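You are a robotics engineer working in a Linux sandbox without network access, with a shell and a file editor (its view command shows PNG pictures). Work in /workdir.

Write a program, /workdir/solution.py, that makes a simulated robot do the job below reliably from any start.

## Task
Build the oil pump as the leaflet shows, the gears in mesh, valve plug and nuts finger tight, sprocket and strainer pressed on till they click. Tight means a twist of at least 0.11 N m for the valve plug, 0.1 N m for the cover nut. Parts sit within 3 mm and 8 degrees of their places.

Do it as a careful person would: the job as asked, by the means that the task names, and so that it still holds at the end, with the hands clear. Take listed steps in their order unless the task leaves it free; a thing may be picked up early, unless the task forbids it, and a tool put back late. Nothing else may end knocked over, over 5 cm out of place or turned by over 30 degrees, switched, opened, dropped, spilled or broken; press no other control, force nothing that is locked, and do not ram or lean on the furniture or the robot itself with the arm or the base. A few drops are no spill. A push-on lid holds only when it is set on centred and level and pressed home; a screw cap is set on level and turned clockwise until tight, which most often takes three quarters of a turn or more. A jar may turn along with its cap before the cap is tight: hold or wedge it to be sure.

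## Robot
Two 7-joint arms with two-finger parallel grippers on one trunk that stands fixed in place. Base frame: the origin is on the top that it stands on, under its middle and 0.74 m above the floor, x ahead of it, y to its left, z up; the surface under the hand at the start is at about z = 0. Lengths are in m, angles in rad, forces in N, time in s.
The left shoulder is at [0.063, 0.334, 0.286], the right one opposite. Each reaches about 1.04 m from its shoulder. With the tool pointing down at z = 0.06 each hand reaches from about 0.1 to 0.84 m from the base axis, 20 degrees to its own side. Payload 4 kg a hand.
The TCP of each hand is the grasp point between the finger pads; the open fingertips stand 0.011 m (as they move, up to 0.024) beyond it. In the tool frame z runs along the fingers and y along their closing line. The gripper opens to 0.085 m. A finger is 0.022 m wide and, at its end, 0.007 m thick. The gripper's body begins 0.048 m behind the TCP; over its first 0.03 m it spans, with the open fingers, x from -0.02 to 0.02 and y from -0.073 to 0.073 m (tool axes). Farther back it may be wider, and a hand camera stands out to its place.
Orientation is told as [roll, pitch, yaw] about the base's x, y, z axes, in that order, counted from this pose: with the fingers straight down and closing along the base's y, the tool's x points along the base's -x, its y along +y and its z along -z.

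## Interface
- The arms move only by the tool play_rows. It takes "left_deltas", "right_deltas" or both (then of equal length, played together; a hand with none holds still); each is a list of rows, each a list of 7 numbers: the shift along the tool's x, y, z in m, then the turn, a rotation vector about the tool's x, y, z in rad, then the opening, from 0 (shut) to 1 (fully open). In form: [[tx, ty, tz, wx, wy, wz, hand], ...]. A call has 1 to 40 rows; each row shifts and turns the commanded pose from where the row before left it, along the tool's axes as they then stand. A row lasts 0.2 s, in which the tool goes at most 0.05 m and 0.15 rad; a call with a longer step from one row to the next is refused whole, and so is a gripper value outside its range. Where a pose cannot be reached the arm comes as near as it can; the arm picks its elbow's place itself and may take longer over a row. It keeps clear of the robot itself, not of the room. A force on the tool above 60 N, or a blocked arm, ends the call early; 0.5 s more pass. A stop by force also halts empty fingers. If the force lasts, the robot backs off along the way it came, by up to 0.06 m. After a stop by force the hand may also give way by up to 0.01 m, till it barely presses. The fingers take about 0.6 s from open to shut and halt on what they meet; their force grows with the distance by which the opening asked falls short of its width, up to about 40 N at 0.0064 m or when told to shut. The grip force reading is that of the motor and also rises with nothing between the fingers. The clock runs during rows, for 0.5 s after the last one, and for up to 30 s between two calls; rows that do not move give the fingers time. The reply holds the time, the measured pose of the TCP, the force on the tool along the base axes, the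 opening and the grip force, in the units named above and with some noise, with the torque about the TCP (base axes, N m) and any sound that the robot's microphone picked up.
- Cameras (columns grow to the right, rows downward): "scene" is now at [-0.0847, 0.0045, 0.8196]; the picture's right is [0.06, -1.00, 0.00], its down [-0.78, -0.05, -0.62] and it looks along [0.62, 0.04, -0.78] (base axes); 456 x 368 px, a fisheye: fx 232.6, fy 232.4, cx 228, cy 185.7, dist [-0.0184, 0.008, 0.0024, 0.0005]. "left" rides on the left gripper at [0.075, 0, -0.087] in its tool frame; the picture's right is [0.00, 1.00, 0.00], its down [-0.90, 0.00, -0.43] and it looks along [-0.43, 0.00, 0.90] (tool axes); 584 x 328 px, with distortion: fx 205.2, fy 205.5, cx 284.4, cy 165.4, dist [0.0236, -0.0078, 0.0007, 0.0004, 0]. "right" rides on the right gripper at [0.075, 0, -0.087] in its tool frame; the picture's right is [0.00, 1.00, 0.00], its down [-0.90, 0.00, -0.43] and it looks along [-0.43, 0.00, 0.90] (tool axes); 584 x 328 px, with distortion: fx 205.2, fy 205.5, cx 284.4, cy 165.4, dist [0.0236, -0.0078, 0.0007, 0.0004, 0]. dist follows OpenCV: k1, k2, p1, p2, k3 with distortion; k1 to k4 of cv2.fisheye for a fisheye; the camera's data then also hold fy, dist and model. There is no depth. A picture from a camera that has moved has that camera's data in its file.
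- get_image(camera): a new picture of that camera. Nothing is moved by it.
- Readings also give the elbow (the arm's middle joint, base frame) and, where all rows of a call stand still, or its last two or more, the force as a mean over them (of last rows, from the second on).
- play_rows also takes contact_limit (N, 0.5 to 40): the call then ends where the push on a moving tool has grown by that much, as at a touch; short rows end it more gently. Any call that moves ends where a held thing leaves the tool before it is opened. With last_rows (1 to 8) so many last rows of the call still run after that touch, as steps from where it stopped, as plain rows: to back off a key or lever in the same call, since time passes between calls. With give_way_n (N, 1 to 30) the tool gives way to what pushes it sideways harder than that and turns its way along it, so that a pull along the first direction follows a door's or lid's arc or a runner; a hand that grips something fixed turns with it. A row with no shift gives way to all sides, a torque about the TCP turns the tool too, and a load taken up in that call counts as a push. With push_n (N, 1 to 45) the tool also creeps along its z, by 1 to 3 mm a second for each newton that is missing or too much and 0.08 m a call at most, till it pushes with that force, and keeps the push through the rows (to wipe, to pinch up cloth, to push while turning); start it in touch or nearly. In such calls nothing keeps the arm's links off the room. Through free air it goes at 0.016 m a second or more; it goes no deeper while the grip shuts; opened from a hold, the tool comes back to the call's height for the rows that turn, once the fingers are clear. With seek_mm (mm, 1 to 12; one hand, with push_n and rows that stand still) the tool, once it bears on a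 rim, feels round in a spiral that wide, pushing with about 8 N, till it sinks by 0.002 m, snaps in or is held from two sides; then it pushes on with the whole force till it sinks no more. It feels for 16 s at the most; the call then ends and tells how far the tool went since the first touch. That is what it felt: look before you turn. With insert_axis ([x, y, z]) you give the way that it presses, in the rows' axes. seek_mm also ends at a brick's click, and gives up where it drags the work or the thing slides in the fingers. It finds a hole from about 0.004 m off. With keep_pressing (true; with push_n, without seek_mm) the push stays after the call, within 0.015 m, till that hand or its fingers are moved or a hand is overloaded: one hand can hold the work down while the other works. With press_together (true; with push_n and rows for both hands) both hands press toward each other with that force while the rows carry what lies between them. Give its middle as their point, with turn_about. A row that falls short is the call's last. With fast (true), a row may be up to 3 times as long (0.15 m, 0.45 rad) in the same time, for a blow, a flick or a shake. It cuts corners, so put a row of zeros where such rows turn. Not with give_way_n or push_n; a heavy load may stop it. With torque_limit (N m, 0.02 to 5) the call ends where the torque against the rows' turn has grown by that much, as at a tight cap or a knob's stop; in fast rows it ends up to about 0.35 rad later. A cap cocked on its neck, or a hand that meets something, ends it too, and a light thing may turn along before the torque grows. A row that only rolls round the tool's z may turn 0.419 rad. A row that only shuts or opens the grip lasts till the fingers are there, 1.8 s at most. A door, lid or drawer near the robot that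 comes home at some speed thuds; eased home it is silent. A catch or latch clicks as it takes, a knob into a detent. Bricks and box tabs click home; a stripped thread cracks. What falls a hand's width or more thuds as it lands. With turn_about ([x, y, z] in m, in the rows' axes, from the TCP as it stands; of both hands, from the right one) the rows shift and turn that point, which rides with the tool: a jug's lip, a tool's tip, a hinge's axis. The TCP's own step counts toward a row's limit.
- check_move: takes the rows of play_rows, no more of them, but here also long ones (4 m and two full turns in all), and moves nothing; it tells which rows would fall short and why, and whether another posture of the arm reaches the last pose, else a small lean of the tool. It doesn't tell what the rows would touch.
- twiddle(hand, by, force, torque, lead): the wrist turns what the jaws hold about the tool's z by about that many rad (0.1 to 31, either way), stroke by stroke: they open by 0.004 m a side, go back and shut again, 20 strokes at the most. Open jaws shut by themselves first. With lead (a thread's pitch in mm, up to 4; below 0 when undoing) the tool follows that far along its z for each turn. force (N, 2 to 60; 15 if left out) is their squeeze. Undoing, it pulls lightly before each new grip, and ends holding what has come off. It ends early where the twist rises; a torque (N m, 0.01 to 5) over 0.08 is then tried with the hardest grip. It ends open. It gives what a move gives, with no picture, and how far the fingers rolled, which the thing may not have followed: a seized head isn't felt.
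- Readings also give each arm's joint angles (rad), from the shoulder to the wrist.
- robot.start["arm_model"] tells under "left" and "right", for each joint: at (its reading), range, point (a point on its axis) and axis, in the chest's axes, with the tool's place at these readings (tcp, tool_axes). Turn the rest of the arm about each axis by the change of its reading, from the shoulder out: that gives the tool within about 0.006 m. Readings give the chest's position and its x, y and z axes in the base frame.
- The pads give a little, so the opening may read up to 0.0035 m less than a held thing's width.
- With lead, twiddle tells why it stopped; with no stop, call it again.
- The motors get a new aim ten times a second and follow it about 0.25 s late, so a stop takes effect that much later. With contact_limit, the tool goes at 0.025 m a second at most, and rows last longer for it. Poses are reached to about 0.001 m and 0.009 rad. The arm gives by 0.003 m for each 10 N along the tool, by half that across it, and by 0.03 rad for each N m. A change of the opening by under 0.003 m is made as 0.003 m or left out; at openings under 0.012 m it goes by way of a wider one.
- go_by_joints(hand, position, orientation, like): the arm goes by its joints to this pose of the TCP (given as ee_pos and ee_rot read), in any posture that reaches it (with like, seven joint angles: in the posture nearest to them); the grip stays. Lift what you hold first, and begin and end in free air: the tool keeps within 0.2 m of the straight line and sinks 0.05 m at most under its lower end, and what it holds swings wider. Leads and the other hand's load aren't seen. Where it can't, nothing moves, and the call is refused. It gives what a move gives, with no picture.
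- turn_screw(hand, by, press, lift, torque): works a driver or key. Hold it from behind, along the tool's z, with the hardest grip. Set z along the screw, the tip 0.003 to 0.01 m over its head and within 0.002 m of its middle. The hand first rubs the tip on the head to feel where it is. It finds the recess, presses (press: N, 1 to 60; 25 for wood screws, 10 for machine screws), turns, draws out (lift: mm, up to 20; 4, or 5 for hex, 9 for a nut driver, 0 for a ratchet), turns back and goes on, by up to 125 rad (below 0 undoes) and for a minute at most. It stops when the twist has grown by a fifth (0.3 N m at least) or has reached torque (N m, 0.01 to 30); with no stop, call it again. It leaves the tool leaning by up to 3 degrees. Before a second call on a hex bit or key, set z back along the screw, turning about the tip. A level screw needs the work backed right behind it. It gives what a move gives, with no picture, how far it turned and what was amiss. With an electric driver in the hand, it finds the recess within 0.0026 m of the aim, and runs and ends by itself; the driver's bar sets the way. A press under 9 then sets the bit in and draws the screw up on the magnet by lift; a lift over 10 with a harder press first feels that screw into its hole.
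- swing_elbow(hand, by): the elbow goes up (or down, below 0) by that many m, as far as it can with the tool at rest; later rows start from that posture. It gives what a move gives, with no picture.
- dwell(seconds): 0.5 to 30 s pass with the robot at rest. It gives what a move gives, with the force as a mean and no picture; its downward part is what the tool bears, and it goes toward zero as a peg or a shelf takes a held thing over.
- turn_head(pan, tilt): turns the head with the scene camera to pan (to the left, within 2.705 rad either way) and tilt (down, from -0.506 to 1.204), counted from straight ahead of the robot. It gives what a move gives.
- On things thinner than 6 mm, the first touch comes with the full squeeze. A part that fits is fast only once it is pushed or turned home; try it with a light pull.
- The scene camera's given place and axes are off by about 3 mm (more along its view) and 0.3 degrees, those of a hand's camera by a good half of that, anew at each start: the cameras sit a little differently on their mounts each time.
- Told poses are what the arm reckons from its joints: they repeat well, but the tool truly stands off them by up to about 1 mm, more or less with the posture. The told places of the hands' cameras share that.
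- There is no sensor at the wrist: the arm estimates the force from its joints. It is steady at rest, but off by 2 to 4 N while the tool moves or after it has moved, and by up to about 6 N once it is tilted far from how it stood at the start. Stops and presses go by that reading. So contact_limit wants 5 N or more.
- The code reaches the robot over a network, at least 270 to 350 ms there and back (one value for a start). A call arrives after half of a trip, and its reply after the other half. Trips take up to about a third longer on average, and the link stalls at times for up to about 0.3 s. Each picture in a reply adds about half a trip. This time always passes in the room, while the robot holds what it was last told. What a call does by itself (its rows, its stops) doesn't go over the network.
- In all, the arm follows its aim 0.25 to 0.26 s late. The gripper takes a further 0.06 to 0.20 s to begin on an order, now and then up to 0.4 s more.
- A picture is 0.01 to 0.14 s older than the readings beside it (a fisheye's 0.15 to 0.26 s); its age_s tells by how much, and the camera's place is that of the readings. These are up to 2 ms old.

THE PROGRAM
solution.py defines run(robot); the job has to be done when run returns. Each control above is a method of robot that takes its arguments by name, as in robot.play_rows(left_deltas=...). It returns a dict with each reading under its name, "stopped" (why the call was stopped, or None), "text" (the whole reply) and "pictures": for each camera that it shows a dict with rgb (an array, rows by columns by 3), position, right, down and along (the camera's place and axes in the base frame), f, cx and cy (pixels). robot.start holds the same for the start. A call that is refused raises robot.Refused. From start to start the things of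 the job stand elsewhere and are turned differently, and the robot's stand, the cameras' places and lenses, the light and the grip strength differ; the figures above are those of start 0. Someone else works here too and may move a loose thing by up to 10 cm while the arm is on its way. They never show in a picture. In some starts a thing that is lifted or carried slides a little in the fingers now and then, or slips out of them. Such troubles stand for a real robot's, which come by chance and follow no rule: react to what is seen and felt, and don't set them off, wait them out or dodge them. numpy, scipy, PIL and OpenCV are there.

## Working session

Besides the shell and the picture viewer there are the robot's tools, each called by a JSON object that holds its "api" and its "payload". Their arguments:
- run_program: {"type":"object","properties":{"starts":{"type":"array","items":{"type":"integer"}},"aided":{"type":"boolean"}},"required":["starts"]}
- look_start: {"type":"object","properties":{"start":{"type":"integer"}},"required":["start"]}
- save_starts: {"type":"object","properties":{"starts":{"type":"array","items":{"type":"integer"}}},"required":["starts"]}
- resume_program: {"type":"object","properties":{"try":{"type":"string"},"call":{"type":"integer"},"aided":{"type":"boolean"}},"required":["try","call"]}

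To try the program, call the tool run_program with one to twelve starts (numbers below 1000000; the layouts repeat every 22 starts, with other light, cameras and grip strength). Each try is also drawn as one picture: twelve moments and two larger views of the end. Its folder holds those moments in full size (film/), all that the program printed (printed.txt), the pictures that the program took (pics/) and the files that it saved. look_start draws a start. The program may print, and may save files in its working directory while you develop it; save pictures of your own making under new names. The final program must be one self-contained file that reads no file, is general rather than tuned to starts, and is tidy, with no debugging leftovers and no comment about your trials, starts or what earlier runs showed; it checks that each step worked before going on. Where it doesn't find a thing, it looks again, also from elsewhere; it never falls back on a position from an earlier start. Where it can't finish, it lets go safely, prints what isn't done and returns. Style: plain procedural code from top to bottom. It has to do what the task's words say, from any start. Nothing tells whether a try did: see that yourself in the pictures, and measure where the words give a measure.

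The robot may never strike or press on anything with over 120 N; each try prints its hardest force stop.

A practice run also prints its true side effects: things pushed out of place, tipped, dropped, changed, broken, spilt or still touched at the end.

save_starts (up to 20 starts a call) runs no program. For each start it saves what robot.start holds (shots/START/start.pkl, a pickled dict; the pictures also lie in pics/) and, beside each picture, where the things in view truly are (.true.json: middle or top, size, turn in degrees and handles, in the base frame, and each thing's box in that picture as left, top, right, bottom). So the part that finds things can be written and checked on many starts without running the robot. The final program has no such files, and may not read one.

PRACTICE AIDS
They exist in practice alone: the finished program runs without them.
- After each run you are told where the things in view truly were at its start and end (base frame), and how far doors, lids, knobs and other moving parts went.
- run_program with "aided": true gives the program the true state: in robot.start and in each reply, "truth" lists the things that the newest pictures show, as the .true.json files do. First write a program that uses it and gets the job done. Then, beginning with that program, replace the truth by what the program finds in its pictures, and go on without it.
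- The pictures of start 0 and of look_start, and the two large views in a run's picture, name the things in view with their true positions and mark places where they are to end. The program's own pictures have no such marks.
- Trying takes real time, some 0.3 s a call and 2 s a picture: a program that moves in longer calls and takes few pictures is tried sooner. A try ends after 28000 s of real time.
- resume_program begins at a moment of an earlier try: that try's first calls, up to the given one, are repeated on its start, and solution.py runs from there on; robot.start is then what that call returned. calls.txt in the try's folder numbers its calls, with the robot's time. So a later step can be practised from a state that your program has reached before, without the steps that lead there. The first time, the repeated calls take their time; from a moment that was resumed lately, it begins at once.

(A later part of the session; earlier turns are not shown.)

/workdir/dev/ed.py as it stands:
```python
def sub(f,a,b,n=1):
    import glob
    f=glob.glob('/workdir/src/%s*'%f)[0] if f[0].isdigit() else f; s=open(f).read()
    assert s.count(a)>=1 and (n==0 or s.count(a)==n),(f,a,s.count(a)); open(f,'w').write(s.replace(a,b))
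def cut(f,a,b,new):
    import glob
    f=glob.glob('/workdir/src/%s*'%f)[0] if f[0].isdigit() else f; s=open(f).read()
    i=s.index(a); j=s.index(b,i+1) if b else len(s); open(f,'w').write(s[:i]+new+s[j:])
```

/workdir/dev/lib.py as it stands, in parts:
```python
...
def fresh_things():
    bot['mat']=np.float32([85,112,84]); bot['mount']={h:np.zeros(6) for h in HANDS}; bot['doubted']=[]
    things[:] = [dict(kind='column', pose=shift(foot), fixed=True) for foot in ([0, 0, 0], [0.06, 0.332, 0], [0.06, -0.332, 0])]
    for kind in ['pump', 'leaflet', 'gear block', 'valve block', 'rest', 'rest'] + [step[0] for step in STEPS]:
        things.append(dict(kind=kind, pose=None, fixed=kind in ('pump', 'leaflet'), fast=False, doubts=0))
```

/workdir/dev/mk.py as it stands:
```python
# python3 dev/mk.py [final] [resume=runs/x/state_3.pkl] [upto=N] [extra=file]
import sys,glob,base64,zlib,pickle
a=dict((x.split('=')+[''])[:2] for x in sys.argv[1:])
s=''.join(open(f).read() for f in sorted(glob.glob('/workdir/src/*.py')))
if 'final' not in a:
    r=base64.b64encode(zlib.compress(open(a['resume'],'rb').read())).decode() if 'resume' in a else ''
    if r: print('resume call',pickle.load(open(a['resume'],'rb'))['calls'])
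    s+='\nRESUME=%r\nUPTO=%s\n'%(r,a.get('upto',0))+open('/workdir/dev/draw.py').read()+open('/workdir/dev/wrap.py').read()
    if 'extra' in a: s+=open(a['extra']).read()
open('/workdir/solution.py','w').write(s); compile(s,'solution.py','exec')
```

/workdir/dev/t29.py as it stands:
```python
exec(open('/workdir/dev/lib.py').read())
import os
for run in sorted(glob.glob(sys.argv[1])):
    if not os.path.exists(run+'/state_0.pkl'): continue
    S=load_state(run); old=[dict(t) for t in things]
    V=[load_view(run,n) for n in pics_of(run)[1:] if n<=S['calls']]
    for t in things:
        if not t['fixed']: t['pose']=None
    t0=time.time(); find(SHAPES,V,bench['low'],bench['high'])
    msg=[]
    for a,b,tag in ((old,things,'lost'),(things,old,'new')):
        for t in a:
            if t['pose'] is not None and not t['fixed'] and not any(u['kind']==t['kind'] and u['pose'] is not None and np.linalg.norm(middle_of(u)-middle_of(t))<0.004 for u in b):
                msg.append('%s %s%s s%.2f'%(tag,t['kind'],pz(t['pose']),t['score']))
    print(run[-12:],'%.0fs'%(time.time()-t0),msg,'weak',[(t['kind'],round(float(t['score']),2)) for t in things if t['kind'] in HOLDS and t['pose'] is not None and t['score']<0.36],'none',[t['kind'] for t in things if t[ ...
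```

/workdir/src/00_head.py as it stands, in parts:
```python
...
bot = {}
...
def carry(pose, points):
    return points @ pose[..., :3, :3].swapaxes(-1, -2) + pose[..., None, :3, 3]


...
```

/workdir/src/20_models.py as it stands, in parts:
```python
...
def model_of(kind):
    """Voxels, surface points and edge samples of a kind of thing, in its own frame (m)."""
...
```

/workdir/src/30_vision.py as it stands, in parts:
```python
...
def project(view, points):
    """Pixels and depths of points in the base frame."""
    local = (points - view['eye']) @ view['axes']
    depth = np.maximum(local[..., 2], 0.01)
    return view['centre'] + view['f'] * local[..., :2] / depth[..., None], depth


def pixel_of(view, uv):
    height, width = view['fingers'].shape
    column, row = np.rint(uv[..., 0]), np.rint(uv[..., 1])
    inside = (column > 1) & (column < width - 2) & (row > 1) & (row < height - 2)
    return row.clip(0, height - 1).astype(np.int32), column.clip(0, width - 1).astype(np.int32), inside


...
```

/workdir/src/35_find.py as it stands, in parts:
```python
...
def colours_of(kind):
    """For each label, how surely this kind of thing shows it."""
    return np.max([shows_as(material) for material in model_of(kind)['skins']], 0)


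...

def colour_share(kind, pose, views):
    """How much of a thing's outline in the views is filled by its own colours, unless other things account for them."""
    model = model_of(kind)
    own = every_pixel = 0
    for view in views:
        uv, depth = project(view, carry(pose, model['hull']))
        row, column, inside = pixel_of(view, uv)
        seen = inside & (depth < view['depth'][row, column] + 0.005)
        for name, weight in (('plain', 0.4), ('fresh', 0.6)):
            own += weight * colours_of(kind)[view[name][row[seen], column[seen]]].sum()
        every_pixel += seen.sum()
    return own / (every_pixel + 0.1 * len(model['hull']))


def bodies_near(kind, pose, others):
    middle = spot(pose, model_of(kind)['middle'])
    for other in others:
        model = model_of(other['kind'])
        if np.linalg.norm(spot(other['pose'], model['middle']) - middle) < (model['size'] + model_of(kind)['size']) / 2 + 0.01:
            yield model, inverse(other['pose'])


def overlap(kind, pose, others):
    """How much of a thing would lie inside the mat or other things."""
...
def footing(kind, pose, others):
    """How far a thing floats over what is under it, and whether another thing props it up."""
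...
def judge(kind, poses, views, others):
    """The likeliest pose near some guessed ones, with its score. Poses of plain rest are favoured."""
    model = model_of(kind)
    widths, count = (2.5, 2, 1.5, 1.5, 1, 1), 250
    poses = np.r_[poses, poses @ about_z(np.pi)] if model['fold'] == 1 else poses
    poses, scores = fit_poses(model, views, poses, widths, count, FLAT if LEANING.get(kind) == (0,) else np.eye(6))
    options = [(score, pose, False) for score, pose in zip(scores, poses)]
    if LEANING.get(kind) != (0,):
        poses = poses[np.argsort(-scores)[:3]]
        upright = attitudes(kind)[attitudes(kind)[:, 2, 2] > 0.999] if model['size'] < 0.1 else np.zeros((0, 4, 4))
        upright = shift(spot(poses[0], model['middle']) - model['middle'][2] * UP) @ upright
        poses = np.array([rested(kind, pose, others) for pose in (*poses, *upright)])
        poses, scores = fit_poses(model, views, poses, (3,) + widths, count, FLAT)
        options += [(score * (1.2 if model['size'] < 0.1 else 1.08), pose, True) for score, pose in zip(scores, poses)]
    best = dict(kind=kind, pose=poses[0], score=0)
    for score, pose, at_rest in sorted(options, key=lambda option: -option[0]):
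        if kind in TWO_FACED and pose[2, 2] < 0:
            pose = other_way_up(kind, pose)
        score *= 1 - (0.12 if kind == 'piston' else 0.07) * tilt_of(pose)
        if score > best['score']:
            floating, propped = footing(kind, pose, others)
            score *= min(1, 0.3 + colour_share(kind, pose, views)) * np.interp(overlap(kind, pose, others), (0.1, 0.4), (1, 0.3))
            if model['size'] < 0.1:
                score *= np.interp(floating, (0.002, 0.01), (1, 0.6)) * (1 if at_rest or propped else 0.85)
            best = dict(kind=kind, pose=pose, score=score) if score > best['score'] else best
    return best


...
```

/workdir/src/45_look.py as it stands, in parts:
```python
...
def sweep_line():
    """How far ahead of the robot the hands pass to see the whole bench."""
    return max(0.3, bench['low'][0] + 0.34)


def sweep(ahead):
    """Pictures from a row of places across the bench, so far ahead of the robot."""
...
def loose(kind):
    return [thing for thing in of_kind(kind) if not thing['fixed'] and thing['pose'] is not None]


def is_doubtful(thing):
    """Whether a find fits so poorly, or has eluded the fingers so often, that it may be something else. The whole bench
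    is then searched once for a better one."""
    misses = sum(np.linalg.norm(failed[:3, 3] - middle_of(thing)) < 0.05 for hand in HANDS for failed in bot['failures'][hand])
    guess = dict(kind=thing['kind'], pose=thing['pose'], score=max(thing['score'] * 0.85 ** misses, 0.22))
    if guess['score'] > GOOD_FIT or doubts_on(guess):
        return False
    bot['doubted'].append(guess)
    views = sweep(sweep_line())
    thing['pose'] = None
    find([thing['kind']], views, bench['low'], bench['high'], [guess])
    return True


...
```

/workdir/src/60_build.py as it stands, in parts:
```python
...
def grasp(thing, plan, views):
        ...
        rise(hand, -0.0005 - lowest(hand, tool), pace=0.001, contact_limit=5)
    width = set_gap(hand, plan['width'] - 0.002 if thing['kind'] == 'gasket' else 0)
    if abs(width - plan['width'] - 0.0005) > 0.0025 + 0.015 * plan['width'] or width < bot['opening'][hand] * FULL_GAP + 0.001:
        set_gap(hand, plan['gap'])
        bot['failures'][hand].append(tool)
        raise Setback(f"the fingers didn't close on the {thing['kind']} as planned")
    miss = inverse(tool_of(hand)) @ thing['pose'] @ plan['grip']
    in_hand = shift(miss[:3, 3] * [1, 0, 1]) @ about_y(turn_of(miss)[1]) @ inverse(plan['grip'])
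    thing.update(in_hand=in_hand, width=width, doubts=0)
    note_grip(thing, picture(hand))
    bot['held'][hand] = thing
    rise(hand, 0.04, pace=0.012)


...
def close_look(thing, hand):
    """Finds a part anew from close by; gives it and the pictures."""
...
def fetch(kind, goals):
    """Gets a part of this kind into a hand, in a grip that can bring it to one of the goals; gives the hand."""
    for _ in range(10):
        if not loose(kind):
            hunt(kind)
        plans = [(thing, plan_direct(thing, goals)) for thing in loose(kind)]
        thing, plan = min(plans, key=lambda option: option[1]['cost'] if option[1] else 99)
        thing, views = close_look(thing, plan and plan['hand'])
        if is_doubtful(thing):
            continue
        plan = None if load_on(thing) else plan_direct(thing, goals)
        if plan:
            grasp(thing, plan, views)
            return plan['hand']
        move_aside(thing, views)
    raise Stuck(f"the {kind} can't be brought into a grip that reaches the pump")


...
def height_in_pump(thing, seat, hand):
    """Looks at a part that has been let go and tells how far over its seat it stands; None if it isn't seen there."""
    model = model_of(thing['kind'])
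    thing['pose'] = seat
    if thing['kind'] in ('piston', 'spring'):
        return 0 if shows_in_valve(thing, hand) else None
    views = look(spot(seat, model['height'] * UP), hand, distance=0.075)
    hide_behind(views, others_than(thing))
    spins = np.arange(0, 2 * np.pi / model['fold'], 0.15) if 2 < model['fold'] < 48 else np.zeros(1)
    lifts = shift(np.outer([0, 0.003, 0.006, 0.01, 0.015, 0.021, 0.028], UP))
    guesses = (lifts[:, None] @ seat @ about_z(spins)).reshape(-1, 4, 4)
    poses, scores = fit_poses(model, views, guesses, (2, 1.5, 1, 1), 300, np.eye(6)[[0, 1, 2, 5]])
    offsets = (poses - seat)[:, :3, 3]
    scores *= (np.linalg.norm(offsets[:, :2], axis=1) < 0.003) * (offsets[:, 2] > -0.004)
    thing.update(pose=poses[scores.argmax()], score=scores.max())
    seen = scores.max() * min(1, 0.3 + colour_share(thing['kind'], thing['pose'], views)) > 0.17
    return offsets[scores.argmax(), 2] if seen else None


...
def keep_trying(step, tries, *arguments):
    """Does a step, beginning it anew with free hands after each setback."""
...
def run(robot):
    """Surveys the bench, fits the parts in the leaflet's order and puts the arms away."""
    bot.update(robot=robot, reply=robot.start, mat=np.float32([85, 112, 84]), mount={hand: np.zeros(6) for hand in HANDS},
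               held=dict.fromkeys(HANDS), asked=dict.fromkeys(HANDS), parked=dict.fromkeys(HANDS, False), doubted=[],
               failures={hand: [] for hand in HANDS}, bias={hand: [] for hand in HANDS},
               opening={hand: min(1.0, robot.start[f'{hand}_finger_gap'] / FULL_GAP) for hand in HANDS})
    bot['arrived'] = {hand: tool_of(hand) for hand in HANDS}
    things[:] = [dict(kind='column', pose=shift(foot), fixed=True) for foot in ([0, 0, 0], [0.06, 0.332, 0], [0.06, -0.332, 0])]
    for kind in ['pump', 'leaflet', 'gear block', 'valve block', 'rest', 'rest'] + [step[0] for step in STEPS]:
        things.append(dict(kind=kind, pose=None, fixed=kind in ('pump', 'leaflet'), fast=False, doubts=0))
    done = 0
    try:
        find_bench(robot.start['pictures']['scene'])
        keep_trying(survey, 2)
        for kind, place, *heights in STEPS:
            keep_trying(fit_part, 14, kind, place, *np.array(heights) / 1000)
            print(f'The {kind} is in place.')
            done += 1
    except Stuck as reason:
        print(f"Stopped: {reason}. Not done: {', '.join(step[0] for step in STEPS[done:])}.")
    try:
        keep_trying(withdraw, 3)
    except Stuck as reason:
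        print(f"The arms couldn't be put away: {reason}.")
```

View /workdir/dev/v.png

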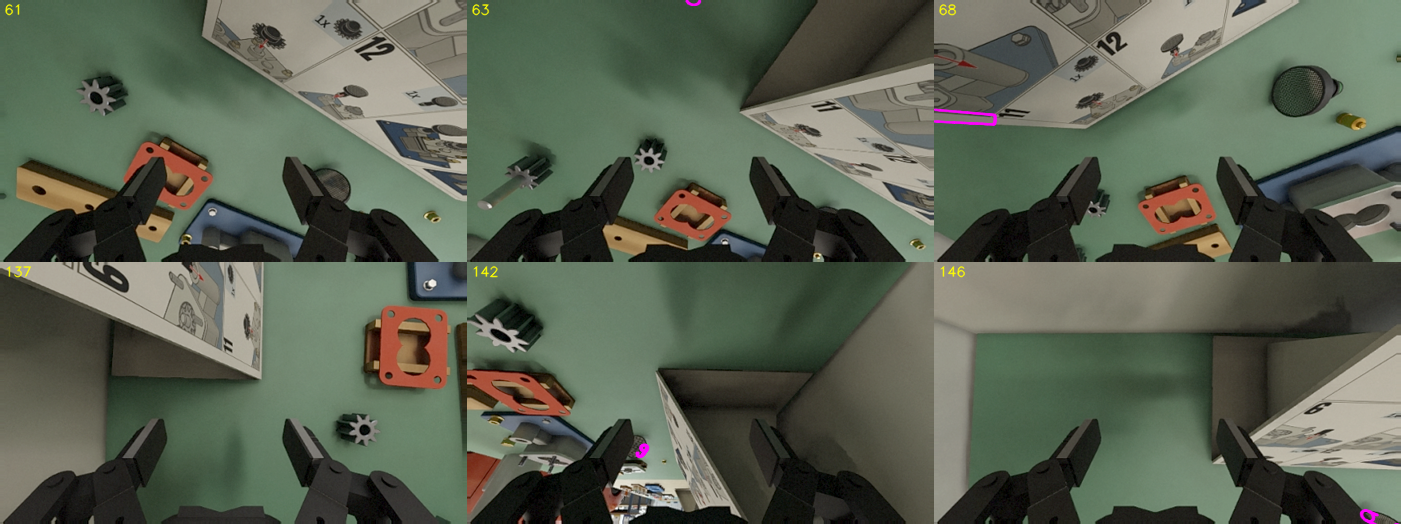

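```bash
cd /workdir; python3 - <<'E'
exec(open('dev/ed.py').read())
cut('35','def colour_share','def bodies_near','''def colour_support(kind, pose, views):
    """From 0.3 to 1: how well a thing's outline in the views is filled by its own colours, unless other things account for
    them. Also gives to how many whole views its sight adds up."""
    hull = carry(pose, model_of(kind)['hull'])
    own = sight = 0
    for view in views:
        uv, depth = project(view, hull)
        row, column, inside = pixel_of(view, uv)
        seen = inside & (depth < view['depth'][row, column] + 0.005)
        for name, weight in (('plain', 0.4), ('fresh', 0.6)):
            own += weight * colours_of(kind)[view[name][row[seen], column[seen]]].sum() / len(hull)
        sight += seen.mean()
    return min(1, 0.3 + own / (sight + 0.1)), sight


''')
sub('35',"""            floating, propped = footing(kind, pose, others)
            score *= min(1, 0.3 + colour_share(kind, pose, views)) * np.interp(overlap(kind, pose, others), (0.1, 0.4), (1, 0.3))
""","""            (floating, propped), (support, sight) = footing(kind, pose, others), colour_support(kind, pose, views)
            score *= support * np.interp(sight, (0.4, 1.3), (0.4, 1)) * np.interp(overlap(kind, pose, others), (0.1, 0.4), (1, 0.3))
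""")
sub('60',"min(1, 0.3 + colour_share(thing['kind'], thing['pose'], views)) > 0.17","colour_support(thing['kind'], thing['pose'], views)[0] > 0.17")
E
grep -n colour_share src/*.py dev/wrap.py; awk 'length>130{print FILENAME": "FNR": "length}' src/*.py; python3 dev/t35.py | cut -c1-150; cat dev/t28.py
```

```text
src/35_find.py: 175: 132
survey ('(192.9 244.2 -0.5 t0.0 y5.5)', np.float64(0.5654801141045432))
[('(192.9 244.2 -0.5 t0.0 y5.5)', 0.57), ('(397.2 -340.6 8.7 t82.0 y165.9)', 0.27), ('(397.1 -340.1 9.2 t81.8 y-126.2)', 0.26), ('(302.5 -82.5 14.2 t5
(61, 63, 68) [('(600.3 173.3 -7.5 t31.1 y39.6)', 0.29), ('(605.3 181.6 -7.9 t25.9 y33.3)', 0.27)]
(85, 90, 94) [('(571.4 75.0 3.7 t59.4 y2.6)', 0.17), ('(608.6 170.8 5.9 t89.7 y-72.1)', 0.13)]
(112, 114, 118) [('(567.6 78.8 5.9 t89.7 y-0.8)', 0.18), ('(612.4 77.2 5.9 t89.7 y176.7)', 0.18)]
(124, 128, 132) [('(440.5 154.2 -0.8 t43.1 y78.0)', 0.12), ('(549.1 80.0 5.9 t89.6 y-67.6)', 0.1)]
(137, 142, 146) [('(494.3 -112.6 37.6 t89.5 y28.2)', 0.3), ('(494.8 -108.7 -0.5 t0.0 y43.4)', 0.15)]
(151, 153, 155) [('(574.9 79.2 5.9 t89.9 y-7.0)', 0.17), ('(558.6 79.8 5.9 t90.0 y137.2)', 0.17)]
(160, 166, 170) [('(488.3 -129.9 -0.5 t0.0 y-52.6)', 0.17), ('(623.8 78.7 5.9 t89.8 y171.4)', 0.16)]
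(176, 178, 180) [('(487.4 -143.6 12.8 t23.6 y122.0)', 0.24), ('(412.9 73.2 11.8 t61.8 y-13.5)', 0.22)]
(184, 189, 193) [('(572.5 78.1 5.9 t89.8 y163.6)', 0.17), ('(545.0 35.0 26.6 t56.8 y124.6)', 0.1)]
(205, 207, 209) [('(435.3 135.2 7.9 t0.0 y25.6)', 0.16), ('(555.2 71.5 1.1 t28.3 y-4.7)', 0.12)]
(215, 219, 225) [('(628.2 77.1 5.9 t89.7 y144.8)', 0.11), ('(492.6 -128.2 5.9 t89.6 y141.9)', 0.02)]
(232, 237, 242) [('(485.0 -122.9 -0.5 t0.0 y19.4)', 0.2), ('(509.4 -76.6 40.4 t50.4 y30.5)', 0.12)]
(248, 250, 252) [('(416.8 61.5 10.8 t66.1 y-6.9)', 0.25), ('(415.6 73.4 13.8 t59.5 y-17.3)', 0.22)]
(257, 261, 263) [('(490.3 -126.7 -0.5 t0.0 y-19.2)', 0.17), ('(428.6 85.3 11.3 t46.0 y-8.2)', 0.14)]
(267, 271, 273) [('(564.8 78.5 5.9 t89.7 y129.1)', 0.16), ('(552.2 5.6 6.5 t0.0 y60.3)', 0.02)]
(278, 283, 285) [('(564.7 78.0 1.3 t87.2 y-137.0)', 0.16), ('(497.5 -112.1 -0.5 t0.0 y66.4)', 0.14)]
# replays the first close look of each step and compares with the truth
exec(open('/workdir/dev/lib.py').read())
import re,os
def replay(run,kinds):
    L=open(run+'/log.txt').read().split('\n')
    for done in range(14):
        if not os.path.exists('%s/state_%d.pkl'%(run,done)) or STEPS[done][0] not in kinds: continue
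        S=load_state(run,done); kind=STEPS[done][0]
        i=next((k for k,l in enumerate(L) if l and l.split()[0].isdigit() and int(l.split()[0])>=S['calls'] and '> inspect' in l),None)
        j=next(k for k in range(i,len(L)) if '< inspect' in L[k])
        pics=[int(l.split()[0]) for l in L[i:j] if '. picture' in l]
        place=np.array(re.search(r'\[(.*?)\]',L[i]).group(1).split(),float)
        if not loose(kind): continue
        V=[load_view(run,n) for n in pics]
        globals()['look']=lambda *a,**k: V
        th=nearest_loose(kind,place); before={id(t):(None if t['pose'] is None else t['pose'].copy(),t.get('score')) for t in things}
        t0=time.time(); inspect(place,None,target=th); dt=time.time()-t0
        tr=[np.array(x['centre']) for v in V for x in v['truth'] or [] if NAMES.get(x['name'],x['name'])==kind]
        got=nearest_loose(kind,place) if loose(kind) else None
        err=min([np.linalg.norm(c-middle_of(got)) for c in tr],default=-1)*1e3 if got else 999
        moved=[(t['kind'],'%.2f>%.2f'%(before[id(t)][1] or 0,t['score'])) for t in things if t is not th and t['pose'] is not None and (before[id(t)][0] is None or np.linalg.norm((before[id(t)][0]-t['pose'])[:3,3])>0.01)]
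        if err>2.5 or moved or '-v' in sys.argv: print(run[-12:],done,kind,'err %.1f s%.2f'%(err,got['score'] if got else 0),moved,'%.1fs'%dt,flush=True)
        N[0]+=1
N=[0]
for run in sorted(glob.glob(sys.argv[1])): replay(run,('piston','plug','nut','spindle','idler gear','drive gear','sprocket','strainer','cover'))
print(N)
```

```bash
cd /workdir; (python3 dev/t29.py 'runs/033_*' > /tmp/a.txt &  python3 dev/t29.py 'runs/034_*' > /tmp/b.txt; wait); cat /tmp/a.txt /tmp/b.txt | cut -c1-330
```

```text
033_start132 58s [] weak [] none []
033_start133 45s [] weak [] none []
033_start134 40s [] weak [('sprocket', 0.34)] none ['nut']
033_start135 42s [] weak [('nut', 0.34)] none []
033_start136 39s [] weak [] none ['rest']
033_start137 36s [] weak [] none []
033_start138 34s [] weak [] none []
033_start139 35s [] weak [] none []
033_start140 35s [] weak [] none []
033_start141 35s [] weak [] none []
033_start142 36s [] weak [] none []
034_start143 57s [] weak [] none []
034_start144 48s [] weak [] none ['rest']
034_start145 38s [] weak [] none []
034_start146 43s [] weak [] none []
034_start147 40s [] weak [('sprocket', 0.36)] none []
034_start148 36s [] weak [] none []
034_start149 31s [] weak [] none []
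034_start150 34s [] weak [] none []
034_start151 34s ['lost rest(337.0 25.2 0.0 t0.0 y82.6) s0.23', 'new rest(357.1 22.5 -0.0 t0.0 y82.4) s0.36'] weak [] none []
034_start152 35s ['new rest(439.5 32.7 0.0 t0.0 y53.8) s0.35'] weak [('nut', 0.34), ('sprocket', 0.28)] none []
034_start153 39s [] weak [] none []
```

```bash
cd /workdir; python3 - <<'E'
exec(open('dev/ed.py').read())
sub('35',"""            (floating, propped), (support, sight) = footing(kind, pose, others), colour_support(kind, pose, views)
            score *= support * np.interp(sight, (0.4, 1.3), (0.4, 1)) * np.interp(overlap(kind, pose, others), (0.1, 0.4), (1, 0.3))
            if model['size'] < 0.1:
""","""            support, sight = colour_support(kind, pose, views)
            score *= support * np.interp(sight, (0.4, 1.3), (0.4, 1))
            score *= np.interp(overlap(kind, pose, others), (0.1, 0.4), (1, 0.3))
            if model['size'] < 0.1:
                floating, propped = footing(kind, pose, others)
""")
sub('45',"""    guess = dict(kind=thing['kind'], pose=thing['pose'], score=max(thing['score'] * 0.85 ** misses, 0.22))
""","""    misses += max(thing['visits'] - 1, 0)
    guess = dict(kind=thing['kind'], pose=thing['pose'], score=max(thing['score'] * 0.9 ** misses, 0.22))
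""")
sub('45',"""    bot['doubted'].append(guess)
    views = sweep(sweep_line())
    thing['pose'] = None
""","""    bot['doubted'].append(guess)
    views = sweep(sweep_line())
    thing.update(pose=None, visits=0)
""")
sub('60',"thing.update(in_hand=in_hand, width=width, doubts=0)","thing.update(in_hand=in_hand, width=width, doubts=0, visits=0)")
sub('60',"""    for _ in range(10):
        if not loose(kind):""","""    for _ in range(16):
        if not loose(kind):""")
sub('60',"""        thing, views = close_look(thing, plan and plan['hand'])
""","""        thing['visits'] += 1
        thing, views = close_look(thing, plan and plan['hand'])
""")
sub('60',"fast=False, doubts=0))","fast=False, doubts=0, visits=0))")
sub('60',"keep_trying(fit_part, 14,","keep_trying(fit_part, 20,")
sub('dev/lib.py',"fast=False, doubts=0))","fast=False, doubts=0, visits=0))")
E
awk 'length>130{print FILENAME": "FNR": "length}' src/*.py; (python3 dev/t28.py 'runs/034_start14*' > /tmp/a.txt &  python3 dev/t28.py 'runs/034_start15*' > /tmp/b.txt; wait); cat /tmp/a.txt /tmp/b.txt | cut -c1-200
```

```text
034_start144 8 nut err 0.9 s0.66 [('rest', '0.00>0.69')] 4.2s
034_start148 9 nut err 0.9 s0.51 [('nut', '0.65>0.68')] 0.7s
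[84]
[48]
```

```bash
cd /workdir; python3 dev/mk.py; cp -r src old/src_ctx10b; grep -n "play_rows\|twiddle" runs/035_start207/calls.txt | tail -22 | tr '\n' ';'
```

```text
522:522 1757.3 s play_rows;524:524 1760.1 s play_rows;525:525 1762.6 s play_rows;527:527 1782.5 s play_rows;529:529 1784.6 s play_rows;530:530 1786.9 s play_rows;531:531 1789.1 s play_rows;533:533 1791.5 s play_rows;534:534 1793.5 s play_rows;537:537 1808.1 s play_rows;539:539 1809.8 s play_rows;540:540 1811.8 s play_rows;541:541 1814.3 s play_rows;542:542 1816.8 s play_rows;543:543 1817.8 s play_rows;544:544 1819.8 s play_rows;545:545 1821.2 s play_rows;546:546 1823.1 s play_rows;547:547 1824.6 s play_rows;549:549 1827.3 s play_rows;551:551 1830.1 s play_rows;553:553 1832.2 s play_rows;
```

{"api": "run_program", "payload": {"starts": [200,201,202,207,208], "aided": true}}

```text
start 200: the program ran to its end; ended at 2677 s after 945 calls; force stops 0; side effects: none; picture: runs/036_start200/film.png
truly, at the start (base frame, m): idler spindle middle [0.352, 0.145, 0.023], turned -55.0 degrees; idler gear middle [0.299, 0.29, 0.018], turned 138.0 degrees; red gasket middle [0.303, 0.331, 0.025], turned -89.0 degrees; pump cover middle [0.321, -0.179, 0.02], turned -45.0 degrees; drive sprocket middle [0.25, -0.058, 0.016], turned 84.0 degrees; pickup strainer middle [0.006, 0.428, 0.016], turned -126.0 degrees; leaflet middle [0.492, 0.13, 0.133], turned -93.0 degrees; cover rest middle [0.292, -0.09, 0.008], turned -122.0 degrees; valve block middle [0.162, -0.127, 0.012], turned -90.0 degrees; gasket rest middle [0.3, 0.348, 0.008], turned -86.0 degrees
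truly, at the end (base frame, m): red gasket middle [0.187, 0.138, 0.053], turned -89.0 degrees; pump cover middle [0.187, 0.137, 0.064], turned -90.0 degrees; cover nut middle [0.158, 0.176, 0.068], turned 112.0 degrees; cover nut middle [0.216, 0.176, 0.068], turned 170.0 degrees; drive sprocket middle [0.187, 0.153, 0.084], turned 75.0 degrees; pickup strainer middle [0.187, 0.23, 0.057], turned -82.0 degrees
clock 2677 cpu 177 calls 945 placed 14 setbacks 2

start 201: the program ran to its end; ended at 3039 s after 1088 calls; force stops 0; side effects: none; picture: runs/036_start201/film.png
truly, at the start (base frame, m): idler gear middle [0.15, 0.107, 0.012], turned 107.0 degrees; drive gear middle [0.181, 0.016, 0.037], turned 117.0 degrees; red gasket middle [0.394, 0.078, 0.017], turned -83.0 degrees; pump cover middle [0.401, -0.214, 0.011], turned -4.0 degrees; valve plug middle [0.414, -0.061, 0.011], turned 50.0 degrees; cover nut middle [0.353, -0.377, 0.01], turned -140.0 degrees; cover nut middle [0.422, -0.567, 0.005], turned 150.0 degrees; cover nut middle [0.409, -0.299, 0.005], turned 163.0 degrees; cover nut middle [0.373, -0.287, 0.005], turned 173.0 degrees; drive sprocket middle [0.383, -0.498, 0.01], turned 162.0 degrees; pickup strainer middle [0.475, 0.208, 0.016], turned -96.0 degrees; leaflet middle [0.61, -0.081, 0.133], turned -86.0 degrees; cover rest middle [0.374, -0.389, 0.008], turned -99.0 degrees; gasket rest middle [0.394, 0.078, 0.008], turned -83.0 degrees; valve block middle [0.262, -0.427, 0.012], turned -90.0 degrees; gear block middle [0.257, 0.103, 0.008], turned -90.0 degrees
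truly, at the end (base frame, m): red gasket middle [0.287, -0.161, 0.053], turned -90.0 degrees; pump cover middle [0.287, -0.163, 0.064], turned -90.0 degrees; valve plug middle [0.287, -0.244, 0.069], turned 15.0 degrees; cover nut middle [0.258, -0.2, 0.068], turned 109.0 degrees; cover nut middle [0.316, -0.2, 0.068], turned 10.0 degrees; cover nut middle [0.258, -0.124, 0.068], turned 51.0 degrees; drive sprocket middle [0.287, -0.147, 0.084], turned -142.0 degrees; pickup strainer middle [0.287, -0.07, 0.057], turned -31.0 degrees
clock 3039 cpu 225 calls 1088 placed 14 setbacks 5

start 202: the program ran to its end; ended at 1801 s after 550 calls; force stops 0; side effects: none; picture: runs/036_start202/film.png
truly, at the start (base frame, m): idler gear middle [0.435, 0.133, 0.012], turned -106.0 degrees; drive gear middle [0.346, 0.253, 0.037], turned 64.0 degrees; relief piston middle [0.393, -0.2, 0.012], turned -30.0 degrees; red gasket middle [0.366, 0.034, 0.017], turned -95.0 degrees; pump cover middle [0.376, -0.39, 0.027], turned -85.0 degrees; cover nut middle [0.344, -0.472, 0.005], turned 30.0 degrees; cover nut middle [0.493, -0.362, 0.005], turned 147.0 degrees; cover nut middle [0.435, -0.262, 0.005], turned -61.0 degrees; drive sprocket middle [0.26, -0.469, 0.022], turned -113.0 degrees; pickup strainer middle [0.453, -0.167, 0.016], turned 151.0 degrees; leaflet middle [0.63, -0.141, 0.133], turned -90.0 degrees; cover rest middle [0.376, -0.39, 0.008], turned -85.0 degrees; valve block middle [0.252, -0.459, 0.012], turned -91.0 degrees; gasket rest middle [0.366, 0.034, 0.008], turned -95.0 degrees; gear block middle [0.257, 0.103, 0.008], turned -90.0 degrees
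truly, at the end (base frame, m): pump cover middle [0.287, -0.161, 0.064], turned -90.0 degrees; drive sprocket middle [0.287, -0.146, 0.084], turned -67.0 degrees; pickup strainer middle [0.287, -0.07, 0.057], turned 162.0 degrees
clock 1801 cpu 99 calls 550 placed 14 setbacks 1

start 207: the program ran to its end; ended at 1839 s after 553 calls; force stops 0; side effects: none; picture: runs/036_start207/film.png
truly, at the start (base frame, m): idler spindle middle [0.321, -0.298, 0.023], turned 141.0 degrees; idler gear middle [0.2, -0.067, 0.012], turned -94.0 degrees; drive gear middle [0.076, 0.067, 0.037], turned -122.0 degrees; relief piston middle [0.469, -0.469, 0.012], turned -101.0 degrees; relief spring middle [0.463, -0.203, 0.012], turned -130.0 degrees; red gasket middle [0.386, 0.053, 0.017], turned -93.0 degrees; pump cover middle [0.365, -0.072, 0.02], turned -177.0 degrees; cover nut middle [0.423, -0.151, 0.005], turned -136.0 degrees; cover nut middle [0.365, -0.447, 0.005], turned 165.0 degrees; cover nut middle [0.45, -0.29, 0.005], turned 160.0 degrees; cover nut middle [0.393, -0.25, 0.005], turned 71.0 degrees; drive sprocket middle [0.306, -0.494, 0.02], turned 17.0 degrees; pickup strainer middle [0.416, 0.218, 0.016], turned -177.0 degrees; leaflet middle [0.611, -0.13, 0.133], turned -88.0 degrees; cover rest middle [0.379, -0.377, 0.008], turned -90.0 degrees; valve block middle [0.262, -0.427, 0.012], turned -90.0 degrees
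truly, at the end (base frame, m): pump cover middle [0.287, -0.162, 0.064], turned -90.0 degrees; drive sprocket middle [0.287, -0.146, 0.084], turned 67.0 degrees; pickup strainer middle [0.287, -0.07, 0.057], turned -7.0 degrees
clock 1839 cpu 95 calls 553 placed 14 setbacks 0

start 208: the program ran to its end; ended at 1891 s after 613 calls; force stops 0; side effects: none; picture: runs/036_start208/film.png
truly, at the start (base frame, m): idler spindle middle [0.241, 0.242, 0.023], turned -83.0 degrees; idler gear middle [0.175, 0.103, 0.012], turned 155.0 degrees; drive gear middle [0.399, -0.078, 0.037], turned -15.0 degrees; relief piston middle [0.389, -0.289, 0.012], turned -48.0 degrees; relief spring middle [0.467, -0.281, 0.012], turned -178.0 degrees; red gasket middle [0.43, 0.058, 0.017], turned -75.0 degrees; pump cover middle [0.44, -0.423, 0.022], turned 121.0 degrees; valve plug middle [0.342, -0.297, 0.011], turned 76.0 degrees; cover nut middle [0.184, -0.481, 0.005], turned 86.0 degrees; cover nut middle [0.397, -0.138, 0.005], turned 81.0 degrees; cover nut middle [0.494, -0.24, 0.005], turned 90.0 degrees; cover nut middle [0.172, -0.531, 0.005], turned -176.0 degrees; drive sprocket middle [0.17, -0.301, 0.01], turned -59.0 degrees; pickup strainer middle [0.159, -0.049, 0.016], turned -19.0 degrees; leaflet middle [0.631, -0.162, 0.133], turned -90.0 degrees; valve block middle [0.262, -0.427, 0.012], turned -90.0 degrees
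truly, at the end (base frame, m): pump cover middle [0.287, -0.162, 0.064], turned -90.0 degrees; cover nut middle [0.316, -0.124, 0.068], turned -8.0 degrees; cover nut middle [0.258, -0.124, 0.068], turned -54.0 degrees; cover nut middle [0.258, -0.2, 0.068], turned 51.0 degrees; drive sprocket middle [0.287, -0.146, 0.084], turned -63.0 degrees; pickup strainer middle [0.287, -0.07, 0.057], turned 11.0 degrees
clock 1891 cpu 107 calls 613 placed 14 setbacks 1
```

```bash
cd /workdir; ls runs | tail -6; python3 dev/sum.py 036 | sed 's/ REFUSED go_by_joints it found no way there; nothing moved/R/g' | cut -c1-1100
```

```text
035_start210
036_start200
036_start201
036_start202
036_start207
036_start208
036_start200 2677.3s spin:h-1.6 | idle:h0.4 | driv:SLID@241[ 0.4 1. -2.7]t0/0,h-0.5 | pist:v[],h0.0 | spri:v[],h0.0 | plug:down,h0.3 | gask:h-0.2 | cove:h-0.8 | nut:drag@445,down,h-0.1 | nut:h-0.8 | nut:!!576R,!!578R,!!579R,!!581R,tight-79@583,tight-69@591,down,tight-62@603,h-0.4 | nut:!!651R,tight-23@653,tight-70@660,down,tight-10@676,{the nut slipped out of the fingers@676},hunt@676,down,!!722R,down,h0.3,hold_by_flats@799,h-0.2 | spro:snap,h0.2 | stra:{the strainer is no longer where it was seen@902},!!926R,tight-35@928,snap,h-0.1
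036_start201 3038.6s spin:h-0.9 | idle:h0.5 | driv:thud,{the drive gear slipped out of the fingers@127},hunt@127,!!327R,!!329R,!!330R,!!332R,tight-54@334,tight-39@336,tight-65@343,!!350R,!!352R,!!353R,!!355R,tight-54@357,tight-29@358,tight-66@364,tight-57@380,tight-42@384,tight-35@388,tight-42@392,!!418R,!!420R,!!421R,feel,feel,SLID@442[2.2 4.8 1.6]t13/1,feel,feel,SLID@460[1.4 3.4 3.5]t10/0,feel,{the drive gear doesn't go in@468},down,SLID@470[1.1 4.2 3.4]t11/0,{the drive gear isn't where it was@483},tight-77@494,down,!!505R,!!508R,!!510R,!!511R,tight-63@514,{the drive gear slipped out of the fingers@534},hunt@534,h0.1 | pist:thud,{the piston slipped out of the fingers@590},hunt@590,tight-32@603,tight-34@608,down,!!645R,!!646R,!!648R,v[],h0.0 | spri:v[],h0.0 | plug:h0.4 | gask:h0.1 | cove:sus@782,slid@784,h-0.7 | nut:h0.6 | nut:h-0.4 | nut:h-0.5 | nut:down,h0.2 | spro:snap,h0.4 | stra:snap,h0.2
036_start202 1800.6s spin:h-0.6 | idle:h0.2 | driv:h0.8 | pist:v[],h0.0 | spri:v[],h0.0 | plug:h-0.4 | gask:h0.5 | cove:h-1.4 | nut:h0.2 | nut:h-0.4 | nut:h-0.3 | nut:h-0.1 | spro:!!453R,snap,h0.6 | stra:{the strainer slipped out of the fingers@506},hunt@506,snap,h0.9
036_start207 1838.6s spin:h-0.3 | idle:h-0.5 | driv:h0.1 | pist:v[],h0.0 | spri:v[],h0.0 | plug:h-0.8 | gask:h-0.5 | cove:h-1.3 | nut:h-0.9 | nut:h-0.3 | nut:h-0.5 | nut:h-0.3 | spro:snap,h0.9 | stra:down,!!533R,snap,h0.8
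036_start208 1891.3s spin:h-0.6 | idle:h0.2 | driv:{the drive gear slipped out of the fingers@122},hunt@122,h0.5 | pist:v[],h0.0 | spri:v[],h0.0 | plug:h-1.4 | gask:h-0.8 | cove:h-1.1 | nut:h-1.0 | nut:h-0.2 | nut:down,h-0.2 | nut:down,h-0.6 | spro:snap,h-0.3 | stra:!!588R,!!590R,!!591R,SLID@596[-0.8 -2.5 -0.1]t5/0,feel,snap,h0.5
```

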